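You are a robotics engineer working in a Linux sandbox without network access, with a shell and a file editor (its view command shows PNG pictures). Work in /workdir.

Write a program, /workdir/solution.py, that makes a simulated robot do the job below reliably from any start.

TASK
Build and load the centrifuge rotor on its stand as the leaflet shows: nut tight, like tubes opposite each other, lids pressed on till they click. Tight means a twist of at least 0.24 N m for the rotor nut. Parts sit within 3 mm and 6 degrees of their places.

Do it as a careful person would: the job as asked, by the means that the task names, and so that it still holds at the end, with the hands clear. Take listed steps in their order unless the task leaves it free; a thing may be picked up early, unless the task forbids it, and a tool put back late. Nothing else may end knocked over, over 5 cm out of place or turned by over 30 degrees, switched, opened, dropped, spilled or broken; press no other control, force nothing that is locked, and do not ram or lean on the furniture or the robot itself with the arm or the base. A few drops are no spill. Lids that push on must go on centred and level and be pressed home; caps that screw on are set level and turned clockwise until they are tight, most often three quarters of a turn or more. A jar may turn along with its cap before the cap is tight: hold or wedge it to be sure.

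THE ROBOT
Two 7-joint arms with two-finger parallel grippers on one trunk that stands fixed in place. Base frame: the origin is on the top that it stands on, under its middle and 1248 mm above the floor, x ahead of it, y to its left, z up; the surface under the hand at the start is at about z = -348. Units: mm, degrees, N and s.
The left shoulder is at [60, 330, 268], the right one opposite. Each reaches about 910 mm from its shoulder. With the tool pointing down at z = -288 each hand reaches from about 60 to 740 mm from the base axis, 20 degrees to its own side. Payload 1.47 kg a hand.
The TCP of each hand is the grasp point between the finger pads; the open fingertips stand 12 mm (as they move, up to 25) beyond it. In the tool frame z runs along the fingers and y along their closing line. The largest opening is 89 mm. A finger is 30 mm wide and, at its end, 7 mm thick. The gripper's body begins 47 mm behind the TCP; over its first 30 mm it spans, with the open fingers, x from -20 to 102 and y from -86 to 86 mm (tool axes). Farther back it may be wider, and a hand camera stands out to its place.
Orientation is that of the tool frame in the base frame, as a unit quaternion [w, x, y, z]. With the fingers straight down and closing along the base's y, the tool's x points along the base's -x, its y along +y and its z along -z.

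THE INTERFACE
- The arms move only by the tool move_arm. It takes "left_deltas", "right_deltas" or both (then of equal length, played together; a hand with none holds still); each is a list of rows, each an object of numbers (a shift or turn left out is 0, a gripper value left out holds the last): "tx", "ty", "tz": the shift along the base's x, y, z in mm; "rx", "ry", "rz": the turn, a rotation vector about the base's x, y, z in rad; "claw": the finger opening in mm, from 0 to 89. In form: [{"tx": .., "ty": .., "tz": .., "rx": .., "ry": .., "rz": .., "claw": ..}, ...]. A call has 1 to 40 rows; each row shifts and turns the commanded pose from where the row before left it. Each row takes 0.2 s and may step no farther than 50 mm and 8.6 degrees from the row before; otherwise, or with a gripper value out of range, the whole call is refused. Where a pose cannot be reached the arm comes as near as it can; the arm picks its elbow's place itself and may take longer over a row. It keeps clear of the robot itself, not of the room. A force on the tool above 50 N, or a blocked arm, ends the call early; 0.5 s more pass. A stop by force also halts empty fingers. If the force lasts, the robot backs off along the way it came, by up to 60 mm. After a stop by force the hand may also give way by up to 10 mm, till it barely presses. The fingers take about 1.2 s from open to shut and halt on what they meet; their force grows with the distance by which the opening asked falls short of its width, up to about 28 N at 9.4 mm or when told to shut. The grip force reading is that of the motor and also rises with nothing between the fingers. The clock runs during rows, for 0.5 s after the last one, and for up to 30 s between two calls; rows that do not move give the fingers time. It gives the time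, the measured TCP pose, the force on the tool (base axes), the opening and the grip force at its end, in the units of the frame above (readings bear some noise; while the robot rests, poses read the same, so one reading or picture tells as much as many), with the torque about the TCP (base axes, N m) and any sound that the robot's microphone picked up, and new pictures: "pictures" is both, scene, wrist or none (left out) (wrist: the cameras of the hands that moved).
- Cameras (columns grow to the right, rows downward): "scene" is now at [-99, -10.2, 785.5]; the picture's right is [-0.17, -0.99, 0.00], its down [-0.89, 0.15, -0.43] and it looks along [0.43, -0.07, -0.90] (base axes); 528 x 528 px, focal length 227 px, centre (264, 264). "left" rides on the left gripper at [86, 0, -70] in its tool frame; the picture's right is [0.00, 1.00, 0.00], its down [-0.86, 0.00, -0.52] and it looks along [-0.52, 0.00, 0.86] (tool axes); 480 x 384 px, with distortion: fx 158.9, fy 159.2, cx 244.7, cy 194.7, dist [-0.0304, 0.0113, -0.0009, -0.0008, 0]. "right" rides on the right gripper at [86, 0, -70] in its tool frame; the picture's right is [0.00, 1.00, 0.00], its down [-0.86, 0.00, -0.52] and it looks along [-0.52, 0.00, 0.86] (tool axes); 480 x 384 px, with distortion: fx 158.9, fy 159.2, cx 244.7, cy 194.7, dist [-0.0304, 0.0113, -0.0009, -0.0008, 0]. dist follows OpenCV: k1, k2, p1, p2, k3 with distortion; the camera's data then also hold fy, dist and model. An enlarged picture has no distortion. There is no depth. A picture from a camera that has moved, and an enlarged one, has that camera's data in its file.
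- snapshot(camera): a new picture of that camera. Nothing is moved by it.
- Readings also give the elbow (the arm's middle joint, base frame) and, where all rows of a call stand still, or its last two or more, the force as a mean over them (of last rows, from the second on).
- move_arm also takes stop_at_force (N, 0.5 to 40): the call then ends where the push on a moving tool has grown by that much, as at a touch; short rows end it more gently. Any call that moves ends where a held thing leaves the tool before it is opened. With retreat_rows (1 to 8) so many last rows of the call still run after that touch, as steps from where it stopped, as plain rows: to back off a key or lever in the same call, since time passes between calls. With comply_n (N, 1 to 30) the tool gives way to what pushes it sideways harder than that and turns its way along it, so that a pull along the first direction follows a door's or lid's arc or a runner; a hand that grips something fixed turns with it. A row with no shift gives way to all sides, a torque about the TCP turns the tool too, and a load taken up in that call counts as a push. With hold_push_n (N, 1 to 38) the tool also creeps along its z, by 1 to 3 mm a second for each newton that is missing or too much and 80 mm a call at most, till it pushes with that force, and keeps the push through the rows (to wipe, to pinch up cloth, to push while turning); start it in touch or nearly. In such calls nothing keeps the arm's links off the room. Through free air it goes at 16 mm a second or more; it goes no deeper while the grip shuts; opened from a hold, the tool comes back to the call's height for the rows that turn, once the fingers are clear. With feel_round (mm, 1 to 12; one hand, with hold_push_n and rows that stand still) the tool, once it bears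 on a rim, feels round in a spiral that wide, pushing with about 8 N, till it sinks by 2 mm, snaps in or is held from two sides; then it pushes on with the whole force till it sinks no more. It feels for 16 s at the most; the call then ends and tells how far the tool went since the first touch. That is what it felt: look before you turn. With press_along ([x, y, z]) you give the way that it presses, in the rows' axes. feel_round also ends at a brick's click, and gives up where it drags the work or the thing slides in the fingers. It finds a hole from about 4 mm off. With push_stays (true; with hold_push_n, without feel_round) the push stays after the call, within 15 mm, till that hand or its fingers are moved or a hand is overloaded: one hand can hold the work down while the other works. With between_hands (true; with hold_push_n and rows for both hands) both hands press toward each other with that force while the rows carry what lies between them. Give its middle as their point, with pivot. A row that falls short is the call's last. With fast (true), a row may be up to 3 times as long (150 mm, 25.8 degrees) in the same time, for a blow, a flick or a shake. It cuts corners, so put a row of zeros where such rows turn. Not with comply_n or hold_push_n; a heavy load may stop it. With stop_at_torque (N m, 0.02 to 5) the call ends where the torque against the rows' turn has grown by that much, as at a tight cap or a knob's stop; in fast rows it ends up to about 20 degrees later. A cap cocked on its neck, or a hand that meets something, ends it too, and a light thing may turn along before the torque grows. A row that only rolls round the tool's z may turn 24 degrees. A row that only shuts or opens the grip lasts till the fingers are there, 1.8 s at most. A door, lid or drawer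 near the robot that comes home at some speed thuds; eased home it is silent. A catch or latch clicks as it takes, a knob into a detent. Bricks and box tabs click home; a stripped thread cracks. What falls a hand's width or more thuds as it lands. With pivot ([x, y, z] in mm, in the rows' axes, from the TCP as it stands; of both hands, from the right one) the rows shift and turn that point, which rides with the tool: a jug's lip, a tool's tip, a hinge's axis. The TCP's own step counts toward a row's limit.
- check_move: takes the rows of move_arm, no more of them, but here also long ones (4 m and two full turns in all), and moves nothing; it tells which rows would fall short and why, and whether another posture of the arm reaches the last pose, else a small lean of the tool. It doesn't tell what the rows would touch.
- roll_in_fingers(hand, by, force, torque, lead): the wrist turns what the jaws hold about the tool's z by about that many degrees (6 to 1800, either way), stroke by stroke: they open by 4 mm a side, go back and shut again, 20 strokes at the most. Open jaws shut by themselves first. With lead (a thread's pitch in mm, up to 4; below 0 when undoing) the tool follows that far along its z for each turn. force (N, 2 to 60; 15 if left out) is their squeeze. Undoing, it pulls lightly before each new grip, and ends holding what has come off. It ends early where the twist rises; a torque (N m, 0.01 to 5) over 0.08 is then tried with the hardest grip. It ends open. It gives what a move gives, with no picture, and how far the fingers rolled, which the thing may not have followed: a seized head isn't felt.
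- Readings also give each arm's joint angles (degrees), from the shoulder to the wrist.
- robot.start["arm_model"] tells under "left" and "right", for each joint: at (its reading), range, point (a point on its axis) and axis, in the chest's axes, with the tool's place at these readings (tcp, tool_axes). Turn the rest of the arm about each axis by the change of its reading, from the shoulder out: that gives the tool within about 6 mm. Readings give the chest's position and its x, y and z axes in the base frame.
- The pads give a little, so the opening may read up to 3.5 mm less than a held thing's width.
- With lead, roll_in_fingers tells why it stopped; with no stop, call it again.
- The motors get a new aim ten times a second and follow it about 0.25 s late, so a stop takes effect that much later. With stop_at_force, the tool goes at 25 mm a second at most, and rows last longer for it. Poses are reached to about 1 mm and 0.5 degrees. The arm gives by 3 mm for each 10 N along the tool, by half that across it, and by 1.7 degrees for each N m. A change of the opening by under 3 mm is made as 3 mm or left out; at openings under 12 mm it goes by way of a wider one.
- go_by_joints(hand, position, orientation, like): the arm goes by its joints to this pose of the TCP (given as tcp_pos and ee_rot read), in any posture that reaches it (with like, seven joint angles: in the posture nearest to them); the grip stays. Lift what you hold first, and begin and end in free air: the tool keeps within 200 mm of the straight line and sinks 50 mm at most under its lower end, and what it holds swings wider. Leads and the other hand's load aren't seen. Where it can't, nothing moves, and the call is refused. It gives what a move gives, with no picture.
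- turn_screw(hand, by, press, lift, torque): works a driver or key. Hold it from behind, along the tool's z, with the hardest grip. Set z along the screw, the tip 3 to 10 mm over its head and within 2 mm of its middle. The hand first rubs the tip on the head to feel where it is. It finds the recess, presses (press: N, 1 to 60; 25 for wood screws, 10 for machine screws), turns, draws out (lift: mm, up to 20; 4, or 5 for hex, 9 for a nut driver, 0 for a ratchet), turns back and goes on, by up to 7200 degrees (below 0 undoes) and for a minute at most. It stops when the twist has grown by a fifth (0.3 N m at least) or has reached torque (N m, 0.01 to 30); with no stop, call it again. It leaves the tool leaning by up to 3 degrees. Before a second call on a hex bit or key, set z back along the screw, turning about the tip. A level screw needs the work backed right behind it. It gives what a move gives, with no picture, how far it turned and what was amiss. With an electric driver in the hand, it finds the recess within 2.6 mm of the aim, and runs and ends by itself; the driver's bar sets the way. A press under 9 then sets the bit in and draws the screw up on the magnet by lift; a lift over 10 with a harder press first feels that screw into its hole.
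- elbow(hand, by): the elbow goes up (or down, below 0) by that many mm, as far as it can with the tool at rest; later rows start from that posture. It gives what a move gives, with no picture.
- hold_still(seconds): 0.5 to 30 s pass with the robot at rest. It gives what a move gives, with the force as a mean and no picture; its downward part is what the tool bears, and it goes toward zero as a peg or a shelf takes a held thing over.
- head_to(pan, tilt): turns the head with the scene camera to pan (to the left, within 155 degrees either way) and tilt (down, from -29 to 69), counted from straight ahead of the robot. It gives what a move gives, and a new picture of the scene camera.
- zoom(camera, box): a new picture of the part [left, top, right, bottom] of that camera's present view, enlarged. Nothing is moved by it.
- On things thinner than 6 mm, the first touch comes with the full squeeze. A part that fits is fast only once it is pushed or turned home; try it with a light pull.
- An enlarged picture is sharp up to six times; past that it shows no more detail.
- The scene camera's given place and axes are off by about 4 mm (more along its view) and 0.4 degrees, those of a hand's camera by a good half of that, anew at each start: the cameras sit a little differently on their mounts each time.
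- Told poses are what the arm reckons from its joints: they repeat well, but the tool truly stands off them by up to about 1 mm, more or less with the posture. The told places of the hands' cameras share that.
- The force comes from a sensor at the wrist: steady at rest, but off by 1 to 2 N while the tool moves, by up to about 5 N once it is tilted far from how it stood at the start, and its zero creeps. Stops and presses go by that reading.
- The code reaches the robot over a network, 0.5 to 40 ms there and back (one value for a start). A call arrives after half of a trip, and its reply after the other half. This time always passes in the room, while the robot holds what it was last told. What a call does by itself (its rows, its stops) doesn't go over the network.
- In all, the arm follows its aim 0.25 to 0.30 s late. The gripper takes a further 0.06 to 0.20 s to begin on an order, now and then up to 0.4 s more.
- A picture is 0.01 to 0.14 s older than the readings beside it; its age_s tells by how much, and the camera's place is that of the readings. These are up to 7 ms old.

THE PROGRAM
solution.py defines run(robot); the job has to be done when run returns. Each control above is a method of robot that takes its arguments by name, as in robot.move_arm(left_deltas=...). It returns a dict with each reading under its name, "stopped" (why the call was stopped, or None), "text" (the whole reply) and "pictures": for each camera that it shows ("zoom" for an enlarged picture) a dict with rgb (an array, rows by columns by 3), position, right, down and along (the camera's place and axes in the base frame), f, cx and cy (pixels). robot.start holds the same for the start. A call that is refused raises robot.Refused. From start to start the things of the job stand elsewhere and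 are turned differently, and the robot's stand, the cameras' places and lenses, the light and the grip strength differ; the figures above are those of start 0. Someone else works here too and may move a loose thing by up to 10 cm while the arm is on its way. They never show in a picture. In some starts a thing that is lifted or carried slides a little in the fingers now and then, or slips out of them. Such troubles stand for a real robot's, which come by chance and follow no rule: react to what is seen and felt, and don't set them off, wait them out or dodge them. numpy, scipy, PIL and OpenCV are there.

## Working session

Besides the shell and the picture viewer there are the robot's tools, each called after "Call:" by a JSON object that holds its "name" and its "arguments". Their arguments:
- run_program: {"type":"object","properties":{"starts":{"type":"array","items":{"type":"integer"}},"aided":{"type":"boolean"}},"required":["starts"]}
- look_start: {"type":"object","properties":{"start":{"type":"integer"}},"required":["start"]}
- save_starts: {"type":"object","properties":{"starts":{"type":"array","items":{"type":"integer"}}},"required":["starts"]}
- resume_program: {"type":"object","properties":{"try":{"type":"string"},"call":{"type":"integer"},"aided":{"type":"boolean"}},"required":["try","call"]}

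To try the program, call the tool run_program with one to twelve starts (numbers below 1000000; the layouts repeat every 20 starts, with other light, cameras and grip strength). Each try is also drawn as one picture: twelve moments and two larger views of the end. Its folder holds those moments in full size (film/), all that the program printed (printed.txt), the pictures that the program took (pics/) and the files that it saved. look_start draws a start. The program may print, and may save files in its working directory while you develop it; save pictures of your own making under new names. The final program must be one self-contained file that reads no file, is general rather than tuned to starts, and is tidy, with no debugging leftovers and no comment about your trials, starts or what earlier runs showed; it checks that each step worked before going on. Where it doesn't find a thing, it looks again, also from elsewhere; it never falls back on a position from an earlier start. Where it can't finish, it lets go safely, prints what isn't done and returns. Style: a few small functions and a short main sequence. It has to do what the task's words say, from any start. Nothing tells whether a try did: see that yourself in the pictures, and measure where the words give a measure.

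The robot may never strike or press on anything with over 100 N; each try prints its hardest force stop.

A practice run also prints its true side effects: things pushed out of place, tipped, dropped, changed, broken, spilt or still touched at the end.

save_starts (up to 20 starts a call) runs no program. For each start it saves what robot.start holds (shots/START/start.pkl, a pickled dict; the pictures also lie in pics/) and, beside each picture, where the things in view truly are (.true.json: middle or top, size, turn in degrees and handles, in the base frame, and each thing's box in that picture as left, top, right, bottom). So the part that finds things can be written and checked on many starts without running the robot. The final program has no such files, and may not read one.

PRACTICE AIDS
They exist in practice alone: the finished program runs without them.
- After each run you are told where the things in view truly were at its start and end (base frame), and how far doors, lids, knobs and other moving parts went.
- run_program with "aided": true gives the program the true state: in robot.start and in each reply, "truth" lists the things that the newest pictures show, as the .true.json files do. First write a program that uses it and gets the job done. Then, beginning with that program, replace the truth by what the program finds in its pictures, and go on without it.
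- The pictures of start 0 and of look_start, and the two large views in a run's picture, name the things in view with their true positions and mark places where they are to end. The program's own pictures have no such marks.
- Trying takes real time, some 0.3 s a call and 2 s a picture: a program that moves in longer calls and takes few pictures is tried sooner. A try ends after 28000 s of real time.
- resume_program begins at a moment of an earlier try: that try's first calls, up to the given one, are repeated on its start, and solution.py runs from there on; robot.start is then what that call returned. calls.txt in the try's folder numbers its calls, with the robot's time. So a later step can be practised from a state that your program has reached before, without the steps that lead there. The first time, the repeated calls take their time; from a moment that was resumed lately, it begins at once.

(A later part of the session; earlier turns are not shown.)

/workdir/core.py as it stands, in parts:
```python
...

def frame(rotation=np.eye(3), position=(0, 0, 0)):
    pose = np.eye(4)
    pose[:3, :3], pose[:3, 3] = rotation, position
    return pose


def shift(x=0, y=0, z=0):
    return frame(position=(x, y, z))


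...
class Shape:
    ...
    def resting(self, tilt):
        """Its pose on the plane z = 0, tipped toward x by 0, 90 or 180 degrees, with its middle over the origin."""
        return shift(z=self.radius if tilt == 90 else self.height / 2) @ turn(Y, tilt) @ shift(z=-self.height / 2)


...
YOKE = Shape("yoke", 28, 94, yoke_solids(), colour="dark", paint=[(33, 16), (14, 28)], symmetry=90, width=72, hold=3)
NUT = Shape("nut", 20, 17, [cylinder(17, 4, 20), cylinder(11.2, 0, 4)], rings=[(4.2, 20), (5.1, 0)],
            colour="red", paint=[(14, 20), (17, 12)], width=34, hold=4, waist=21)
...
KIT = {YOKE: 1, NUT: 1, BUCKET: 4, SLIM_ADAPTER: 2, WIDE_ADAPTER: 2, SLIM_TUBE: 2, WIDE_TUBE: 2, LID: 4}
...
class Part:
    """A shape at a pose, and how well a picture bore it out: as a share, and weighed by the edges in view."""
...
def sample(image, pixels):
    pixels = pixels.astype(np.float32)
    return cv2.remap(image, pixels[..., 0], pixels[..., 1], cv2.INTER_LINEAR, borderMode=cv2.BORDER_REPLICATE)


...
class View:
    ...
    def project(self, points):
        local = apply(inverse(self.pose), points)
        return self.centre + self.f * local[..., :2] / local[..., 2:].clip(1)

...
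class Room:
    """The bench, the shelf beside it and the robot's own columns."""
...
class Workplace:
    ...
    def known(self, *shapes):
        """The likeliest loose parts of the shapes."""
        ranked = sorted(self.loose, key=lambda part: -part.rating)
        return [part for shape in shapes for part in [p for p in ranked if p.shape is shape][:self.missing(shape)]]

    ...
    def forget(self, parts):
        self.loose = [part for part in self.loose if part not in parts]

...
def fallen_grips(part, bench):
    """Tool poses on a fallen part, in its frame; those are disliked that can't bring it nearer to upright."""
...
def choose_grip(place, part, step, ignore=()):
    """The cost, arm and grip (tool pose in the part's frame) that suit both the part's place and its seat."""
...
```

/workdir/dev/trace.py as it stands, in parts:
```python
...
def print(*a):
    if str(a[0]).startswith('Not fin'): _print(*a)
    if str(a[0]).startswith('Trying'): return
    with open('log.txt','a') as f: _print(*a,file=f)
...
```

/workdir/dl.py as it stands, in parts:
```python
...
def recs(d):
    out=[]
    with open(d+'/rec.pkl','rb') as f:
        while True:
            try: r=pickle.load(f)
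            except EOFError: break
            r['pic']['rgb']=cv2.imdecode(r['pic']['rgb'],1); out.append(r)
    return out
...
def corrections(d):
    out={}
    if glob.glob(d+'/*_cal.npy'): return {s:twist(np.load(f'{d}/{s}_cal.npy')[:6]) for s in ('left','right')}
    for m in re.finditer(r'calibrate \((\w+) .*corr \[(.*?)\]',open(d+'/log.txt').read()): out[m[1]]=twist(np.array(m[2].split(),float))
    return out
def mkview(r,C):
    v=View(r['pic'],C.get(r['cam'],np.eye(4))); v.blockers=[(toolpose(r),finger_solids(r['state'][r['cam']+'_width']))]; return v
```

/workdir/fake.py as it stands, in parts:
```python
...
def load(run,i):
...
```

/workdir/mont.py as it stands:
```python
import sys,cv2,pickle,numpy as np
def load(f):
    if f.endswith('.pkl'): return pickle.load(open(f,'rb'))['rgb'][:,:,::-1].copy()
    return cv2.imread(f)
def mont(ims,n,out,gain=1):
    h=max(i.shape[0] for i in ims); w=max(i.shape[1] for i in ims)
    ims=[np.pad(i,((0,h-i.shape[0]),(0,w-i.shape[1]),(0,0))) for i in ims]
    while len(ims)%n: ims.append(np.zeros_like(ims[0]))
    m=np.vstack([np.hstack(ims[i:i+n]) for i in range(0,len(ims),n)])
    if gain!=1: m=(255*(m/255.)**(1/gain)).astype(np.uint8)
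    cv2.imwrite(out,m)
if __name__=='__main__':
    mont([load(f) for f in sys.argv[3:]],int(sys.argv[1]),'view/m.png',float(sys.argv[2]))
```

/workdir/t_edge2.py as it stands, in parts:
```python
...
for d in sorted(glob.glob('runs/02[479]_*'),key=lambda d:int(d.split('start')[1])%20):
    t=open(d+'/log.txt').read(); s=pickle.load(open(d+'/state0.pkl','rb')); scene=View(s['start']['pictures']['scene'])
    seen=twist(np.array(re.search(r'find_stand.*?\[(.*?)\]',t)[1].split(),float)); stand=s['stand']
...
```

```bash
cd /workdir; sed -n 1,5p runs/033_start302/calls.txt | cut -c1-300; sed -n 186,260p runs/033_start302/calls.txt | cut -c1-220; ls runs/033_start302/pics | grep png | tail -45 | tr '\n' ' '; cat show.py; cat dev/trace.py; cat dev/rec.py
```

```text
1 0.4 s zoom
2 3.3 s go_by_joints
3 4.7 s go_by_joints
4 6.3 s move_arm
5 8.4 s go_by_joints
186 247.9 s go_by_joints
187 249.0 s go_by_joints
188 250.6 s go_by_joints
189 252.4 s go_by_joints
190 254.0 s go_by_joints
191 255.6 s go_by_joints
192 256.8 s go_by_joints
193 258.1 s go_by_joints
194 259.4 s go_by_joints
195 260.1 s move_arm
196 262.3 s move_arm
197 262.3 s zoom
198 267.7 s go_by_joints
199 269.1 s go_by_joints
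200 270.1 s go_by_joints
201 271.2 s go_by_joints
202 272.0 s move_arm
203 272.0 s zoom
204 273.1 s go_by_joints
205 274.1 s go_by_joints
206 275.7 s go_by_joints
207 276.8 s go_by_joints
208 277.9 s go_by_joints
209 278.6 s move_arm
210 278.7 s zoom
211 281.4 s go_by_joints
212 282.4 s go_by_joints
213 283.9 s go_by_joints
214 285.2 s go_by_joints
215 286.6 s go_by_joints
216 287.4 s move_arm
217 287.4 s zoom
218 293.1 s go_by_joints
219 294.4 s go_by_joints
220 295.6 s go_by_joints
221 296.8 s go_by_joints
222 297.8 s go_by_joints
223 298.8 s go_by_joints
224 299.6 s move_arm
225 299.6 s zoom
226 300.7 s go_by_joints
227 301.7 s go_by_joints
228 303.3 s go_by_joints
229 304.4 s go_by_joints
230 305.5 s go_by_joints
231 306.3 s move_arm
232 306.3 s zoom
233 309.0 s go_by_joints
234 310.1 s go_by_joints
235 311.5 s go_by_joints
236 312.9 s go_by_joints
237 314.2 s go_by_joints
238 315.0 s move_arm
239 315.0 s zoom
240 320.7 s go_by_joints
241 322.0 s go_by_joints
242 323.2 s go_by_joints
243 325.0 s go_by_joints
244 326.0 s go_by_joints
245 327.0 s go_by_joints
246 327.8 s move_arm
247 327.8 s zoom
248 328.9 s go_by_joints
249 329.9 s go_by_joints
250 331.5 s go_by_joints
251 332.6 s go_by_joints
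252 333.7 s go_by_joints
253 334.5 s move_arm
254 334.5 s zoom
255 337.3 s go_by_joints
256 338.4 s go_by_joints
257 339.8 s go_by_joints
258 341.2 s go_by_joints
259 342.6 s go_by_joints
260 343.4 s move_arm
171_zoom.png 185_zoom.png 186_zoom.png 195_zoom.png 207_zoom.png 210_zoom.png 228_zoom.png 235_zoom.png 242_zoom.png 250_zoom.png 259_zoom.png 266_zoom.png 274_zoom.png 282_zoom.png 290_zoom.png 297_zoom.png 306_zoom.png 313_zoom.png 321_zoom.png 329_zoom.png 337_zoom.png 344_zoom.png 353_zoom.png 360_zoom.png 367_zoom.png 375_zoom.png 382_zoom.png 389_zoom.png 397_zoom.png 404_zoom.png 411_zoom.png 420_zoom.png 427_zoom.png 434_zoom.png 442_zoom.png 449_zoom.png 456_zoom.png 464_zoom.png 471_zoom.png 477_zoom.png 486_zoom.png 493_zoom.png 500_zoom.png 508_zoom.png 516_zoom.png """show.py rundir cols n1 n2-n3 ...: recorded pictures with the printed fits"""
from dl import *
import sys
d=sys.argv[1]; R=recs(d); C=corrections(d) or corrections(open(d+'/solution.py').read().split("_RESUME=('")[1].split("'")[0]); txt=open(d+'/log.txt').read().split('\n')
want=set()
for a in sys.argv[3:]:
    lo,hi=(a.split('-')*2)[:2]; want|=set(range(int(lo),int(hi)+1))
names={s.name:s for s in (*KIT,STAND)}; ims=[]
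for r in R:
    if r['n'] in want:
        items=[]
        v=mkview(r,C) if r['cam']!='scene' else View(r['pic'])
        for l in txt:
            if l.startswith(f"#{r['n']} "):
                for m in re.finditer(r'<([a-z ]+) \[(.*?)\]',l):
                    P=twist(np.array(m[2].split(),float)); items.append((names[m[1]],toolpose(r)@P if 'held' in l else P))
        im=draw(r['pic'],v,items); cv2.putText(im,f"{r['n']} {r['tag']}",(4,14),0,.5,(0,255,255),1); ims.append(im)
        if r['truth'] and r['cam']!='scene':
            T=toolpose(r); t=min(r['truth'],key=lambda t:np.linalg.norm(np.array(t['centre'])-apply(T,[0,0,50]))); print(r['n'],r['tag'],'tcp',T[:3,3],'yaw %.1f'%np.degrees(np.arctan2(T[1,0],T[0,0])),t['name'],t['centre'],t['yaw'],t['tilt'])
mont(ims,int(sys.argv[2]),'view/m.png')
np.set_printoptions(suppress=True,precision=2,linewidth=220)
_NAMES={'rotor stand':STAND,'rotor yoke':YOKE,'rotor nut':NUT,'rotor bucket':BUCKET,'slim bore adapter':SLIM_ADAPTER,'wide bore adapter':WIDE_ADAPTER,'slim culture tube':SLIM_TUBE,'wide culture tube':WIDE_TUBE,'bucket lid':LID}
_R=[None]
_print=print
def print(*a):
    if str(a[0]).startswith('Not fin'): _print(*a)
    if str(a[0]).startswith('Trying'): return
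    with open('log.txt','a') as f: _print(*a,file=f)
def _six(p): return np.r_[p[:3,3],Rotation.from_matrix(p[:3,:3]).as_rotvec(degrees=True)]
def _f(v):
    if isinstance(v,np.ndarray): return str(_six(v)) if v.shape==(4,4) else (str(v) if v.size<8 else '..')
    if isinstance(v,Part): return f'<{v.shape.name} {_six(v.pose)} r{v.rating:.2f}>'
    if isinstance(v,Step): return f'[{v.shape.name}]'
    if isinstance(v,Shape): return v.name
    if isinstance(v,Arm): return v.side
    if isinstance(v,float): return '%.2f'%v
    if isinstance(v,(tuple,list)): return '('+' '.join(_f(x) for x in v)+')' if len(v)<7 and not any(isinstance(x,tuple) and len(x)==2 for x in v) else ('('+' '.join(_f(x) for x in v[:4])+')' if isinstance(v[0],Part) else '')
    if isinstance(v,(int,str)) or v is None: return str(v)
    return ''
def _wrap(owner,name,after=None):
    fn=owner[name] if isinstance(owner,dict) else getattr(owner,name)
    def w(*a,**k):
        r=_R[0]; old=r.tag; r.tag=name
        try: out=fn(*a,**k)
        finally: r.tag=old
        print(f'#{r.n} {name}',_f(a),'->',_f(out),after(*a) if after else ''); return out
    if isinstance(owner,dict): owner[name]=w
    else: setattr(owner,name,w)
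_g=globals()
_wrap(_g,'find_stand'); _wrap(_g,'refind'); _wrap(_g,'calibrate',lambda a,s:f'corr {_six(a.correction)} stand {_six(a.stand)} edge {a.room.edge:.1f}')
_wrap(Workplace,'survey',lambda p,*a:'\n   '+'\n   '.join(_f(x)+('' if x in p.known(x.shape) else ' extra') for x in sorted(p.loose,key=lambda x:x.shape.name)))
_wrap(Workplace,'suspects'); _wrap(Workplace,'examine',lambda p,s:_f(p.near(s,70)))
_wrap(_g,'approach'); _wrap(_g,'put_down')
_wrap(_g,'fetch',lambda p,*s:' '.join(f'{_f(a.held)} w{a.opening} q{np.degrees(a.joints).round()}' for a in p.arms if a.held))
_wrap(_g,'look_at_held',lambda a:_f(a.held)); _wrap(_g,'measure',lambda p,a,s,sp:'nominal '+_f(a.stand@s.seat))
_wrap(_g,'lower_into_seat',lambda a,s,g:'short %.1f'%((a.pose@a.held.pose)[2,3]-g[2,3]-s.proud))
for _n in ('tighten','press_home','reach_for'): _wrap(_g,_n)
_si=Setback.__init__
def _sinit(s,*a): print(f'#{_R[0].n} !!',*a); _si(s,*a)
Setback.__init__=_sinit
_run=run
_steps=leaflet()
def leaflet(): return _steps[_RESUME[1]:_RESUME[2]] if _RESUME else _steps
_complete=complete
def complete(place,step):
    i=_steps.index(step)
    _pk.dump(dict(n=_R[0].n,loose=[(p.shape.name,p.pose,p.rating) for p in place.loose],seats=[s.put for s in _steps],sites=place.sites,active=place.arms.index(place.active),rack=place.rack,stand=place.stand,room=vars(place.room),
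        arms=[(a.correction,a.stand,a.mount,a.lens,a.size) for a in place.arms],start={k:v for k,v in place.arms[0].robot.start.items()}),open(f'state{i}.pkl','wb'))
    print(f'== step {i} {step.shape.name} at call {_R[0].n}')
    return _complete(place,step)
try: _RESUME
except NameError: _RESUME=None
if _RESUME:
    def _init(s,robot):
        d=_pk.load(open(f'/workdir/{_RESUME[0]}/state{_RESUME[1]}.pkl','rb')); robot.start=d['start']; robot.n=d['n']
        s.arms=[Arm(robot,x) for x in ('left','right')]; now=robot.hold_still(seconds=0.5); s.room=Room(**d['room']); s.stand=d['stand']; s.rack=d['rack']; s.tried=[]; s.snags=[]; s.sites=d['sites']; s.active=s.arms[d['active']]
        for a,x in zip(s.arms,d['arms']): a.correction,a.stand,a.mount,a.lens,a.size=x; a.room=s.room; a.note(now)
        names={x.name:x for x in KIT}; s.loose=[Part(names[n],p,r) for n,p,r in d['loose']]; s.built=_steps[:_RESUME[1]]
        for st,seat in zip(_steps,d['seats']): st.put=seat
        s.survey=s.take_bearings=lambda:None
    Workplace.__init__=_init
def run(robot):
    _R[0]=Rec(robot)
    try: _run(_R[0])
    except Exception as e:
        import traceback; print(traceback.format_exc()); _print('CRASH',repr(e)[:200]); raise SystemExit(1)
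    finally: _print('calls',_R[0].n,'real',round(_tm.time()-_R[0].t0),'cpu',round(_tm.process_time()))
import pickle as _pk, time as _tm
class Rec:
    """dev: records pictures + truth."""
    def __init__(s, robot):
        s.r=robot; s.Refused=robot.Refused; s.start=robot.start; s.log=[]; s.tag=''; s.state={}; s.n=0; s.t0=_tm.time(); s._t=None
    def __getattr__(s, name):
        f=getattr(s.r,name)
        def call(**k):
            try: r=f(**k)
            except s.Refused as e: print(f'#{s.n} refused',name,e); raise
            if s.n>1600: raise RuntimeError('dev cap')
            s.n+=1; s.truth=r.get('truth') or getattr(s,'_t',None); s._t=s.truth
            s.state.update({a:b for a,b in r.items() if a.startswith(('left_','right_','time'))})
            with open('state.txt','a') as o: o.write(f"{s.n} {name} {s.tag} {r.get('time')} "+' '.join(str(r.get(a+b)) for a in ('left','right') for b in ('_tcp_pos','_width','_finger_force','_ft_force'))+'\n')
            odd=[l for l in r['text'].split('\n') if name!='zoom' and not l.startswith(('left','right','chest','head','time','hardest','stops')) and 'as much as was asked' not in l and l.strip()]
            if odd: print(f'#{s.n}   {name}:',' | '.join(odd)[:400])
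            for cam,p in (r.get('pictures') or {}).items():
                p=dict(p); p['rgb']=cv2.imencode('.png',p['rgb'])[1]
                with open('rec.pkl','ab') as o: _pk.dump(dict(n=s.n,tag=s.tag,cam=k.get('camera',cam),pic=p,truth=r.get('truth'),state=dict(s.state)),o)
            return r
        return call
```

```bash
cd /workdir; export OMP_NUM_THREADS=1 OPENBLAS_NUM_THREADS=1; ls -d runs/*_start{2,102,22,8,108,128}/state1.pkl 2>/dev/null; cat > t_nut.py <<'E'
from fake import *
rb,s,steps=load('027_start102',1)
print([ (p.shape.name,p.pose[:3,3].round()) for p in s.known(*KIT)])
s.forget(s.known(NUT))
for tilt in (0,90,180):
    part=Part(NUT,shift(347,-342,s.room.bench)@NUT.resting(tilt),1); s.loose.append(part)
    c,a,g=choose_grip(s,part,steps[1]); print(tilt,c,a.side)
    if tilt:
        poses,dis=fallen_grips(part,s.room.bench); print(dis.reshape(-1,6)[:30])
    s.forget([part])
E
python3 t_nut.py; python3 - <<'E'
import cv2,glob
ims=[cv2.imread(f'/workdir/runs/033_start302/pics/{n}_zoom.png') for n in ('185','207','210','228','235','242')]
import numpy as np
ims=[cv2.resize(i,(480,384)) for i in ims]
cv2.imwrite('/workdir/view/m.png',np.vstack([np.hstack(ims[:3]),np.hstack(ims[3:])]))
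E
```

```text
runs/014_start2/state1.pkl
runs/015_start8/state1.pkl
runs/018_start8/state1.pkl
runs/024_start2/state1.pkl
runs/025_start2/state1.pkl
runs/027_start102/state1.pkl
runs/027_start108/state1.pkl
runs/029_start128/state1.pkl
[('nut', array([ 228., -391., -347.])), ('bucket', array([ 456., -497., -347.])), ('bucket', array([ 640., -428., -348.])), ('bucket', array([ 230., -487., -348.])), ('bucket', array([ 340., -498., -347.])), ('slim adapter', array([ 484.,  171., -348.])), ('slim adapter', array([ 364.,  238., -348.])), ('wide adapter', array([ 281.,  243., -348.])), ('wide adapter', array([ 439.,   75., -348.])), ('slim tube', array([ 364.,  344., -342.])), ('slim tube', array([ 252.,  356., -343.])), ('wide tube', array([ 195.,  425., -348.])), ('wide tube', array([ 364.,  431., -348.])), ('lid', array([ 354.,  113., -348.])), ('lid', array([ 521.,   83., -348.])), ('lid', array([ 583.,  398., -347.])), ('lid', array([ 637.,  166., -348.]))]
0 1.393131797350098 right
90 20.798865735713914 right
[[20 45 45 45 45 45]
 [45 45 45 45 45 45]
 [51 51 51 51 51 51]
 [51 51 51 51 51 51]
 [51 51 51 51 51 51]
 [51 51 51 51 51 51]]
180 inf left
[[inf inf inf inf inf inf]
 [inf inf inf inf inf inf]
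 [inf inf inf inf inf inf]
 [inf inf inf inf inf inf]
 [inf inf inf inf inf inf]
 [inf inf inf inf inf inf]
 [inf inf inf inf inf inf]
 [inf inf inf inf inf inf]
 [inf inf inf inf inf inf]
 [inf inf inf inf inf inf]
 [inf inf inf inf inf inf]
 [inf inf inf inf inf inf]
 [inf inf inf inf inf inf]
 [inf inf inf inf inf inf]
 [inf inf inf inf inf inf]
 [inf inf inf inf inf inf]
 [inf inf inf inf inf inf]
 [inf inf inf inf inf inf]
 [inf inf inf inf inf inf]
 [inf inf inf inf inf inf]
 [inf inf inf inf inf inf]
 [inf inf inf inf inf inf]
 [inf inf inf inf inf inf]
 [inf inf inf inf inf inf]
 [inf inf inf inf inf inf]
 [inf inf inf inf inf inf]
 [inf inf inf inf inf inf]
 [inf inf inf inf inf inf]
 [inf inf inf inf inf inf]
 [inf inf inf inf inf inf]]
```

View /workdir/view/m.png

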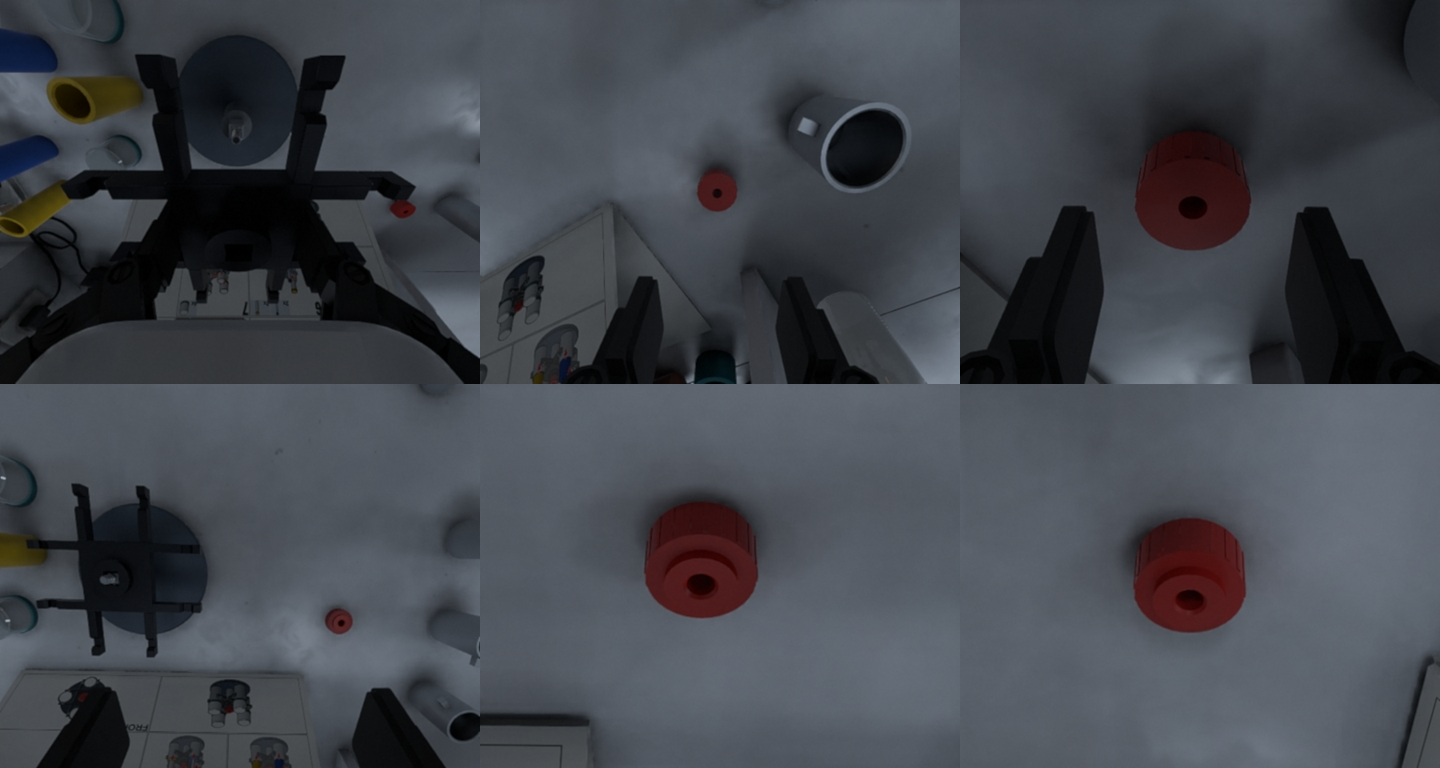

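```bash
cd /workdir; export OMP_NUM_THREADS=1 OPENBLAS_NUM_THREADS=1; cat > t_grips.py <<'E'
from fake import *
for sh in KIT:
    if sh is YOKE: continue
    for tilt in (90,180):
        part=Part(sh,shift(400,0,0)@sh.resting(tilt),1)
        poses,dis=fallen_grips(part,0)
        v,c=np.unique(dis,return_counts=True)
        print(sh.name,tilt,len(dis),dict(zip(v.tolist(),c.tolist())))
E
python3 t_grips.py; ls runs/033_start308/pics | grep png | tail -62 | tr '\n' ' '; ls runs/033_start308/film
```

```text
nut 90 36 {20: 1, 45: 11, 51: 24}
nut 180 216 {inf: 216}
bucket 90 36 {20: 2, 26: 4, 45: 10, 51: 20}
bucket 180 216 {20.0: 24, 26.0: 48, inf: 144}
slim adapter 90 36 {20: 4, 26: 4, 45: 8, 51: 20}
slim adapter 180 72 {26.0: 12, inf: 60}
wide adapter 90 36 {20: 4, 26: 4, 45: 8, 51: 20}
wide adapter 180 72 {26.0: 12, inf: 60}
slim tube 90 36 {20: 2, 45: 10, 51: 24}
slim tube 180 72 {inf: 72}
wide tube 90 36 {20: 5, 26: 5, 45: 7, 51: 19}
wide tube 180 72 {inf: 72}
lid 90 36 {20: 2, 26: 2, 45: 10, 51: 22}
lid 180 216 {20.0: 24, 26.0: 48, inf: 144}
208_zoom.png 225_zoom.png 226_zoom.png 235_zoom.png 254_zoom.png 263_zoom.png 265_zoom.png 277_zoom.png 278_zoom.png 287_zoom.png 296_zoom.png 298_zoom.png 310_zoom.png 311_zoom.png 319_zoom.png 329_zoom.png 331_zoom.png 344_zoom.png 345_zoom.png 353_zoom.png 363_zoom.png 366_zoom.png 377_zoom.png 379_zoom.png 392_zoom.png 394_zoom.png 406_zoom.png 407_zoom.png 416_zoom.png 425_zoom.png 427_zoom.png 440_zoom.png 449_zoom.png 457_zoom.png 465_zoom.png 467_zoom.png 478_zoom.png 479_zoom.png 487_zoom.png 496_zoom.png 498_zoom.png 523_zoom.png 530_zoom.png 540_zoom.png 550_zoom.png 561_zoom.png 576_zoom.png 590_zoom.png 605_zoom.png 621_zoom.png 636_zoom.png 652_zoom.png 654_zoom.png 670_zoom.png 672_zoom.png 690_zoom.png 692_zoom.png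 707_zoom.png 723_zoom.png 725_zoom.png 746_zoom.png 748_zoom.png 00_0s.png
01_36s.png
02_60s.png
03_95s.png
04_151s.png
05_215s.png
06_275s.png
07_497s.png
08_680s.png
09_889s.png
10_988s.png
11_1142s.png
```

View /workdir/runs/033_start308/film.png

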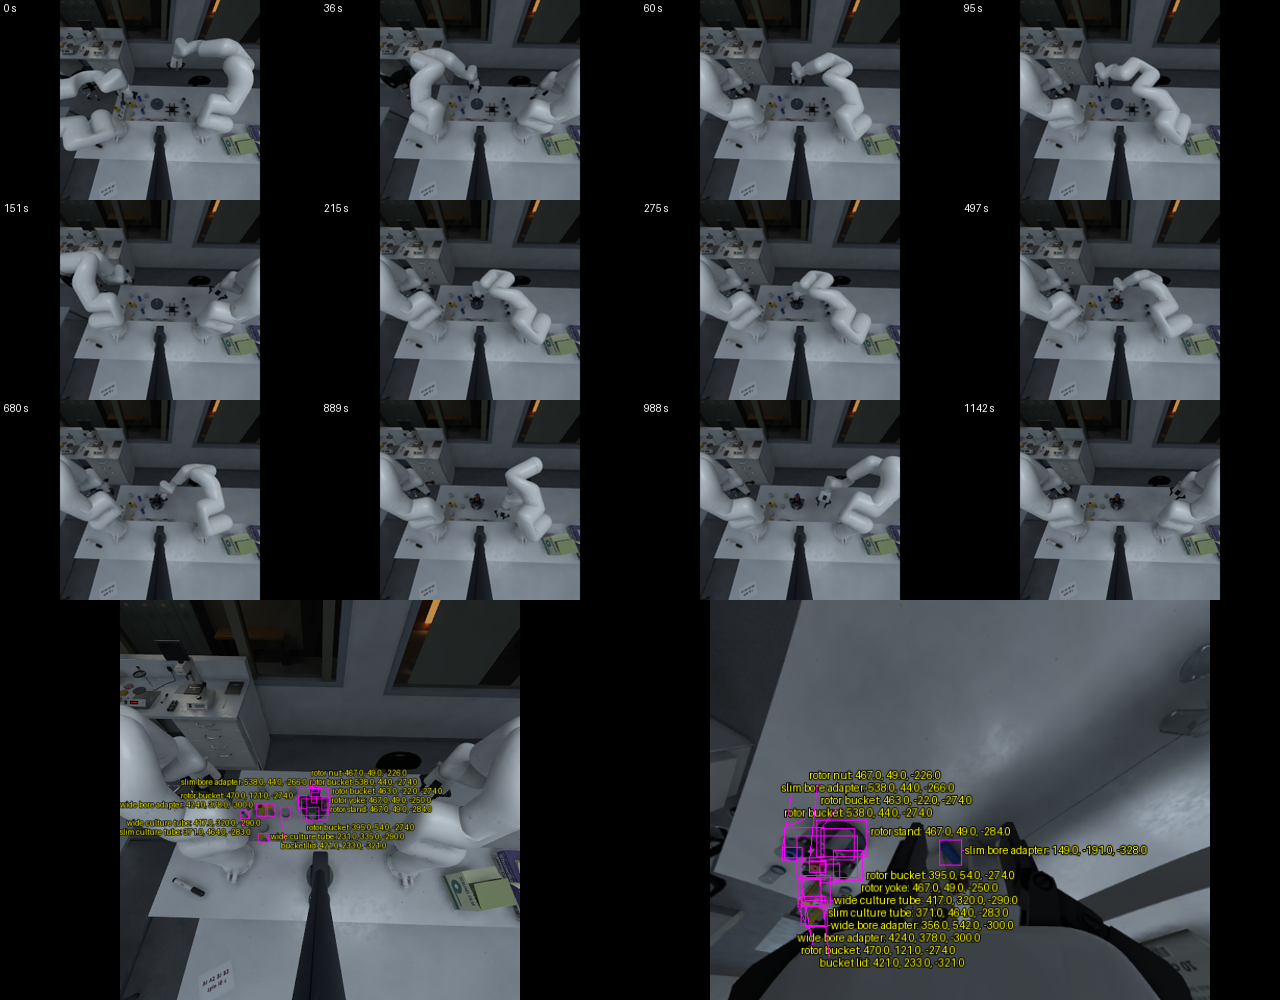

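```bash
cd /workdir; cat > mp.py <<'E'
"""mp.py run cols n... : montage of a run's own pictures"""
import cv2,sys,json,numpy as np
d,c,ns=sys.argv[1],int(sys.argv[2]),sys.argv[3:]
ims=[]
for n in ns:
    i=cv2.imread(f'/workdir/runs/{d}/pics/{n}_zoom.png'); i=cv2.resize(i,(480,384)); i=(255*(i/255)**0.65).astype(np.uint8)
    j=json.load(open(f'/workdir/runs/{d}/pics/{n}_zoom.json')); print(n,{k:np.round(j[k],2).tolist() for k in j if k in('position','along','right')})
    cv2.putText(i,n,(4,16),0,.6,(0,255,255),1); ims.append(i)
while len(ims)%c: ims.append(0*ims[0])
cv2.imwrite('/workdir/view/m.png',np.vstack([np.hstack(ims[k:k+c]) for k in range(0,len(ims),c)]))
E
python3 mp.py 033_start308 4 498 523 530 540 550 561 576 636 652 654 672 748
```

```text
498 {'position': [269.5, 26.7, -223.0], 'right': [-0.94, 0.34, -0.0], 'along': [0.24, 0.68, -0.69]}
523 {'position': [352.9, -258.8, 59.2], 'right': [-0.71, -0.71, -0.0], 'along': [-0.19, 0.19, -0.96]}
530 {'position': [348.6, -206.2, -101.9], 'right': [-0.0, -1.0, -0.0], 'along': [-0.66, 0.0, -0.75]}
540 {'position': [291.2, -65.7, -102.1], 'right': [0.71, -0.71, -0.0], 'along': [-0.46, -0.47, -0.75]}
550 {'position': [289.5, -236.1, -159.6], 'right': [-0.31, -0.95, -0.0], 'along': [-0.87, 0.28, -0.41]}
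561 {'position': [284.3, -234.7, -140.4], 'right': [-0.31, -0.95, -0.01], 'along': [-0.79, 0.26, -0.56]}
576 {'position': [276.2, -232.1, -122.6], 'right': [-0.31, -0.95, 0.0], 'along': [-0.68, 0.22, -0.69]}
636 {'position': [277.1, -232.2, -122.5], 'right': [-0.31, -0.95, -0.0], 'along': [-0.69, 0.22, -0.69]}
652 {'position': [290.2, -236.7, -159.4], 'right': [-0.31, -0.95, -0.0], 'along': [-0.87, 0.28, -0.41]}
654 {'position': [289.7, -234.6, -259.7], 'right': [-0.3, -0.95, -0.0], 'along': [-0.87, 0.27, -0.4]}
672 {'position': [277.3, -230.4, -220.8], 'right': [-0.3, -0.95, -0.01], 'along': [-0.68, 0.22, -0.7]}
748 {'position': [284.0, -233.1, -240.3], 'right': [-0.3, -0.95, -0.0], 'along': [-0.79, 0.25, -0.56]}
```

View /workdir/view/m.png

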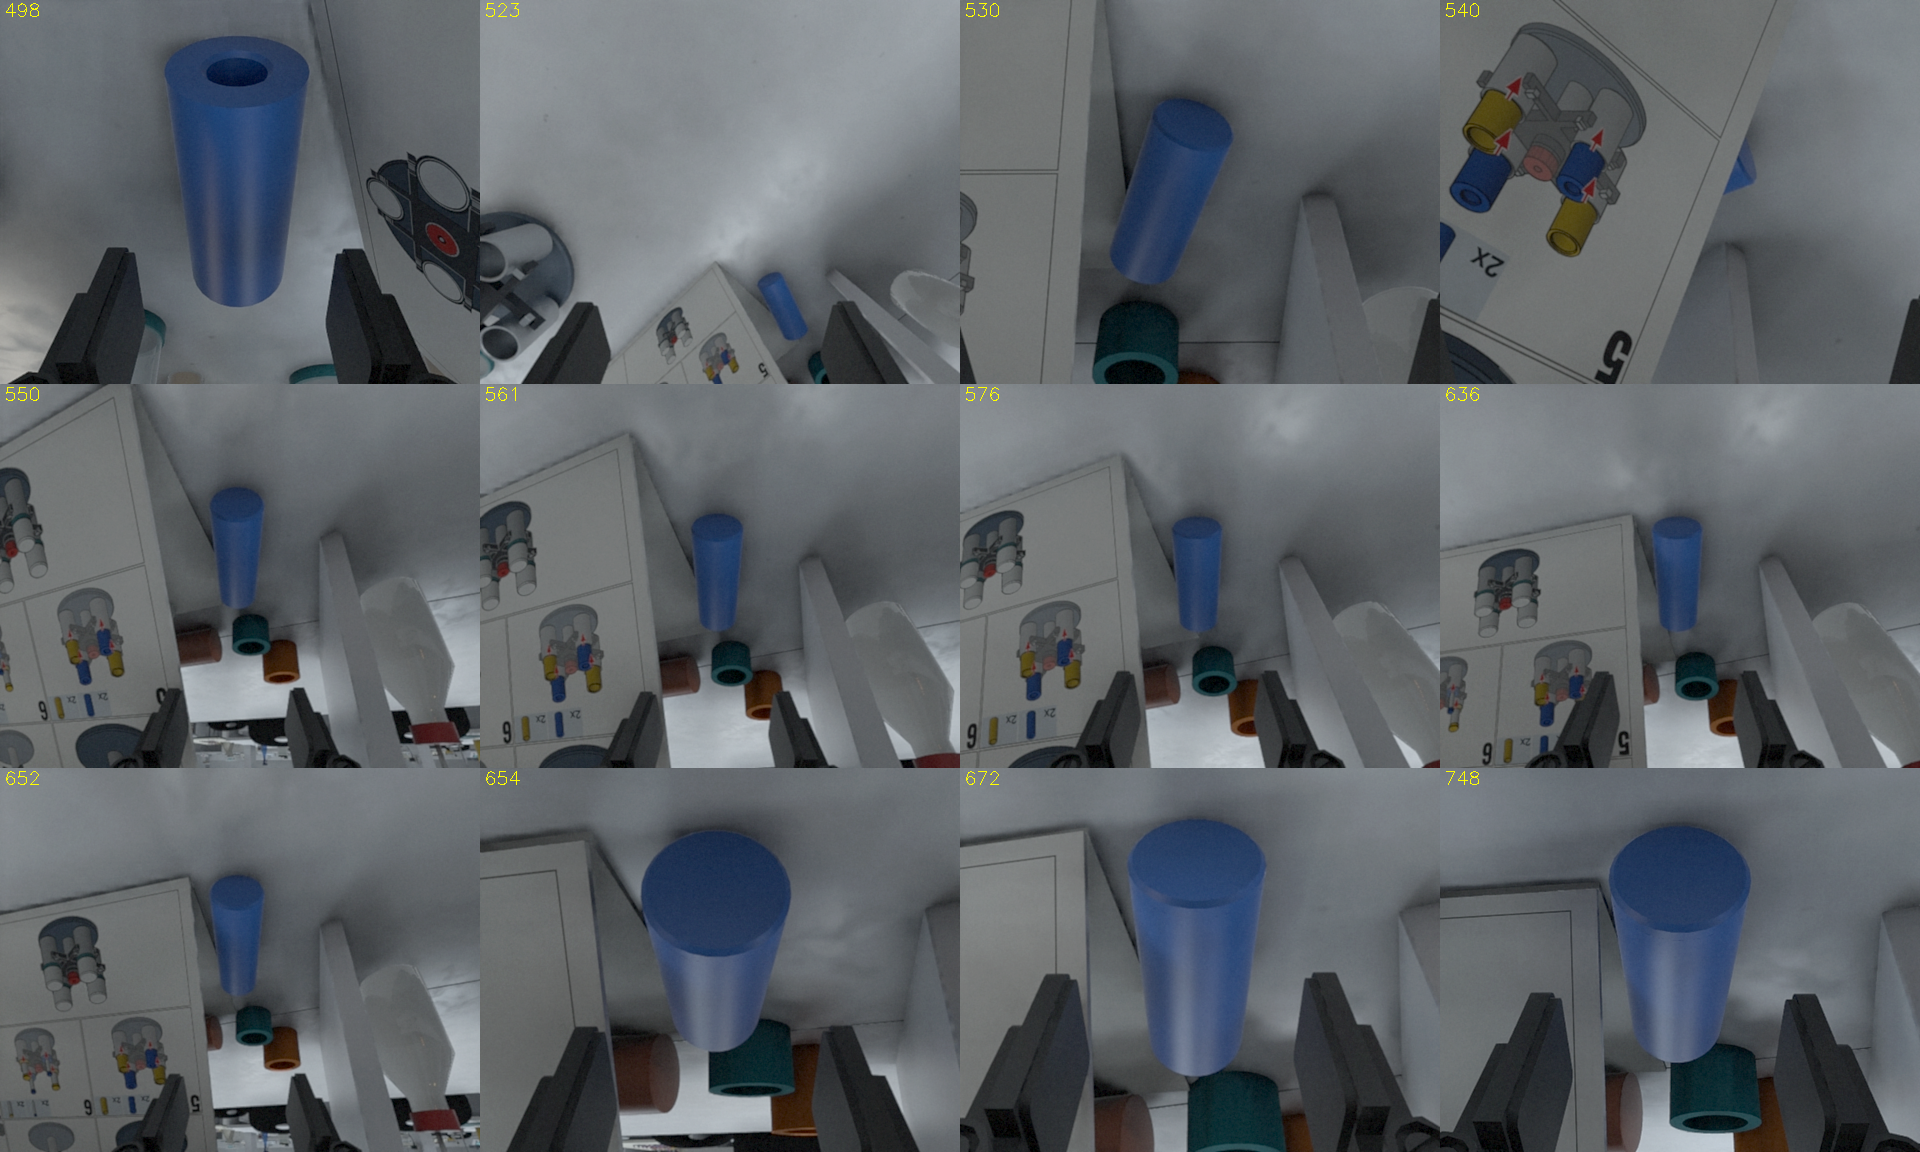

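```bash
cd /workdir; ls shots/8 shots/8/pics; python3 - <<'E'
import json,glob
names=set()
for s in range(20):
    T=[]
    for f in glob.glob(f'/workdir/shots/{s}/pics/*.true.json'):
        T+= (lambda j: j if isinstance(j,list) else j.get('things',j))(json.load(open(f)))
    for t in T: names.add(t['name'])
    for t in T:
        if 'leaf' in t['name']: print(s,t); break
print(names)
E
cat dl.py | head -50
```

```text
shots/8:
pics
start.pkl

shots/8/pics:
000_left.json
000_left.png
000_left.true.json
000_right.json
000_right.png
000_right.true.json
000_scene.json
000_scene.png
000_scene.true.json
{'rotor yoke', 'wide bore adapter', 'rotor stand', 'wide culture tube', 'rotor nut', 'slim culture tube', 'slim bore adapter', 'bucket lid', 'rotor bucket'}
import pickle, numpy as np, cv2, glob
from core import *
from mont import mont
np.set_printoptions(suppress=True,precision=2,linewidth=200)
def recs(d):
    out=[]
    with open(d+'/rec.pkl','rb') as f:
        while True:
            try: r=pickle.load(f)
            except EOFError: break
            r['pic']['rgb']=cv2.imdecode(r['pic']['rgb'],1); out.append(r)
    return out
def draw(pic,view,items,gam=1.3):
    im=(255*(pic['rgb'][:,:,::-1]/255.)**(1/gam)).astype(np.uint8).copy()
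    for sh,pose in items:
        _,px,n=view.edges(sh,pose)
        if len(px)==0: continue
        o,t=view.offsets(px,n)
        for p,g in zip(px,t*np.exp(-o**2/2)):
            im[int(round(p[1])),int(round(p[0]))]=(0,255,0) if g>.3 else (0,0,255)
    return im
def toolpose(r):
    s=r['cam']; w,x,y,z=r['state'][s+'_ee_rot']
    return frame(Rotation.from_quat([x,y,z,w]).as_matrix(),r['state'][s+'_tcp_pos'])
SH={'rotor stand':STAND,'rotor yoke':YOKE,'rotor nut':NUT,'rotor bucket':BUCKET,'slim bore adapter':SLIM_ADAPTER,'wide bore adapter':WIDE_ADAPTER,'slim culture tube':SLIM_TUBE,'wide culture tube':WIDE_TUBE,'bucket lid':LID}
def tpose(t): return at(turn(Z,t['yaw']),[*t['centre'][:2],t['foot_top_z'][0]])
def alltruth(R):
    th={}
    for r in R:
        for t in r['truth'] or []: th[(t['name'],tuple(t['centre']))]=t
    return list(th.values())
import re
def corrections(d):
    out={}
    if glob.glob(d+'/*_cal.npy'): return {s:twist(np.load(f'{d}/{s}_cal.npy')[:6]) for s in ('left','right')}
    for m in re.finditer(r'calibrate \((\w+) .*corr \[(.*?)\]',open(d+'/log.txt').read()): out[m[1]]=twist(np.array(m[2].split(),float))
    return out
def mkview(r,C):
    v=View(r['pic'],C.get(r['cam'],np.eye(4))); v.blockers=[(toolpose(r),finger_solids(r['state'][r['cam']+'_width']))]; return v
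```

```bash
cd /workdir; export OMP_NUM_THREADS=1 OPENBLAS_NUM_THREADS=1; cat > t_leaf.py <<'E'
from dl import *
import sys
ims=[]
for run in sys.argv[1:]:
    d='runs/'+run; R=recs(d); C=corrections(d); st=pickle.load(open(d+'/state0.pkl','rb')); room=Room(**st['room']); sy=st['stand'][1,3]
    S=[r for r in R if r['tag']=='survey']
    out=[]
    for sgn in (-1,1):
        corner=np.array([room.edge+room.free_side*127,sy+sgn*205,room.bench])
        best=min(S,key=lambda r:np.linalg.norm(mkview(r,C).project(corner)-[240,150])); v=mkview(best,C)
        im=(255*(best['pic']['rgb'][:,:,::-1]/255.)**.6).astype(np.uint8).copy()
        # rectified top view around the corner
        g=np.mgrid[-150:150,-150:150].T*1.0; P=np.dstack([corner[0]-g[...,1]*room.free_side,corner[1]-g[...,0],np.full(g.shape[:2],room.bench)])
        top=sample(im,v.project(P)); cv2.drawMarker(top,(150,150),(0,0,255),0,12,1); cv2.putText(top,f'{run} {sgn} e{room.edge:.0f} y{sy:.0f} x{st["stand"][0,3]:.0f}',(2,12),0,.4,(0,255,255),1); ims.append(top)
cv2.imwrite('view/m.png',np.vstack([np.hstack(ims[k:k+6]) for k in range(0,len(ims),6)]))
E
python3 t_leaf.py 027_start100 027_start101 027_start102 027_start103 027_start104 027_start105 027_start106 027_start107 027_start108 032_start214 032_start217 032_start219
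```

```text
(no output)
```

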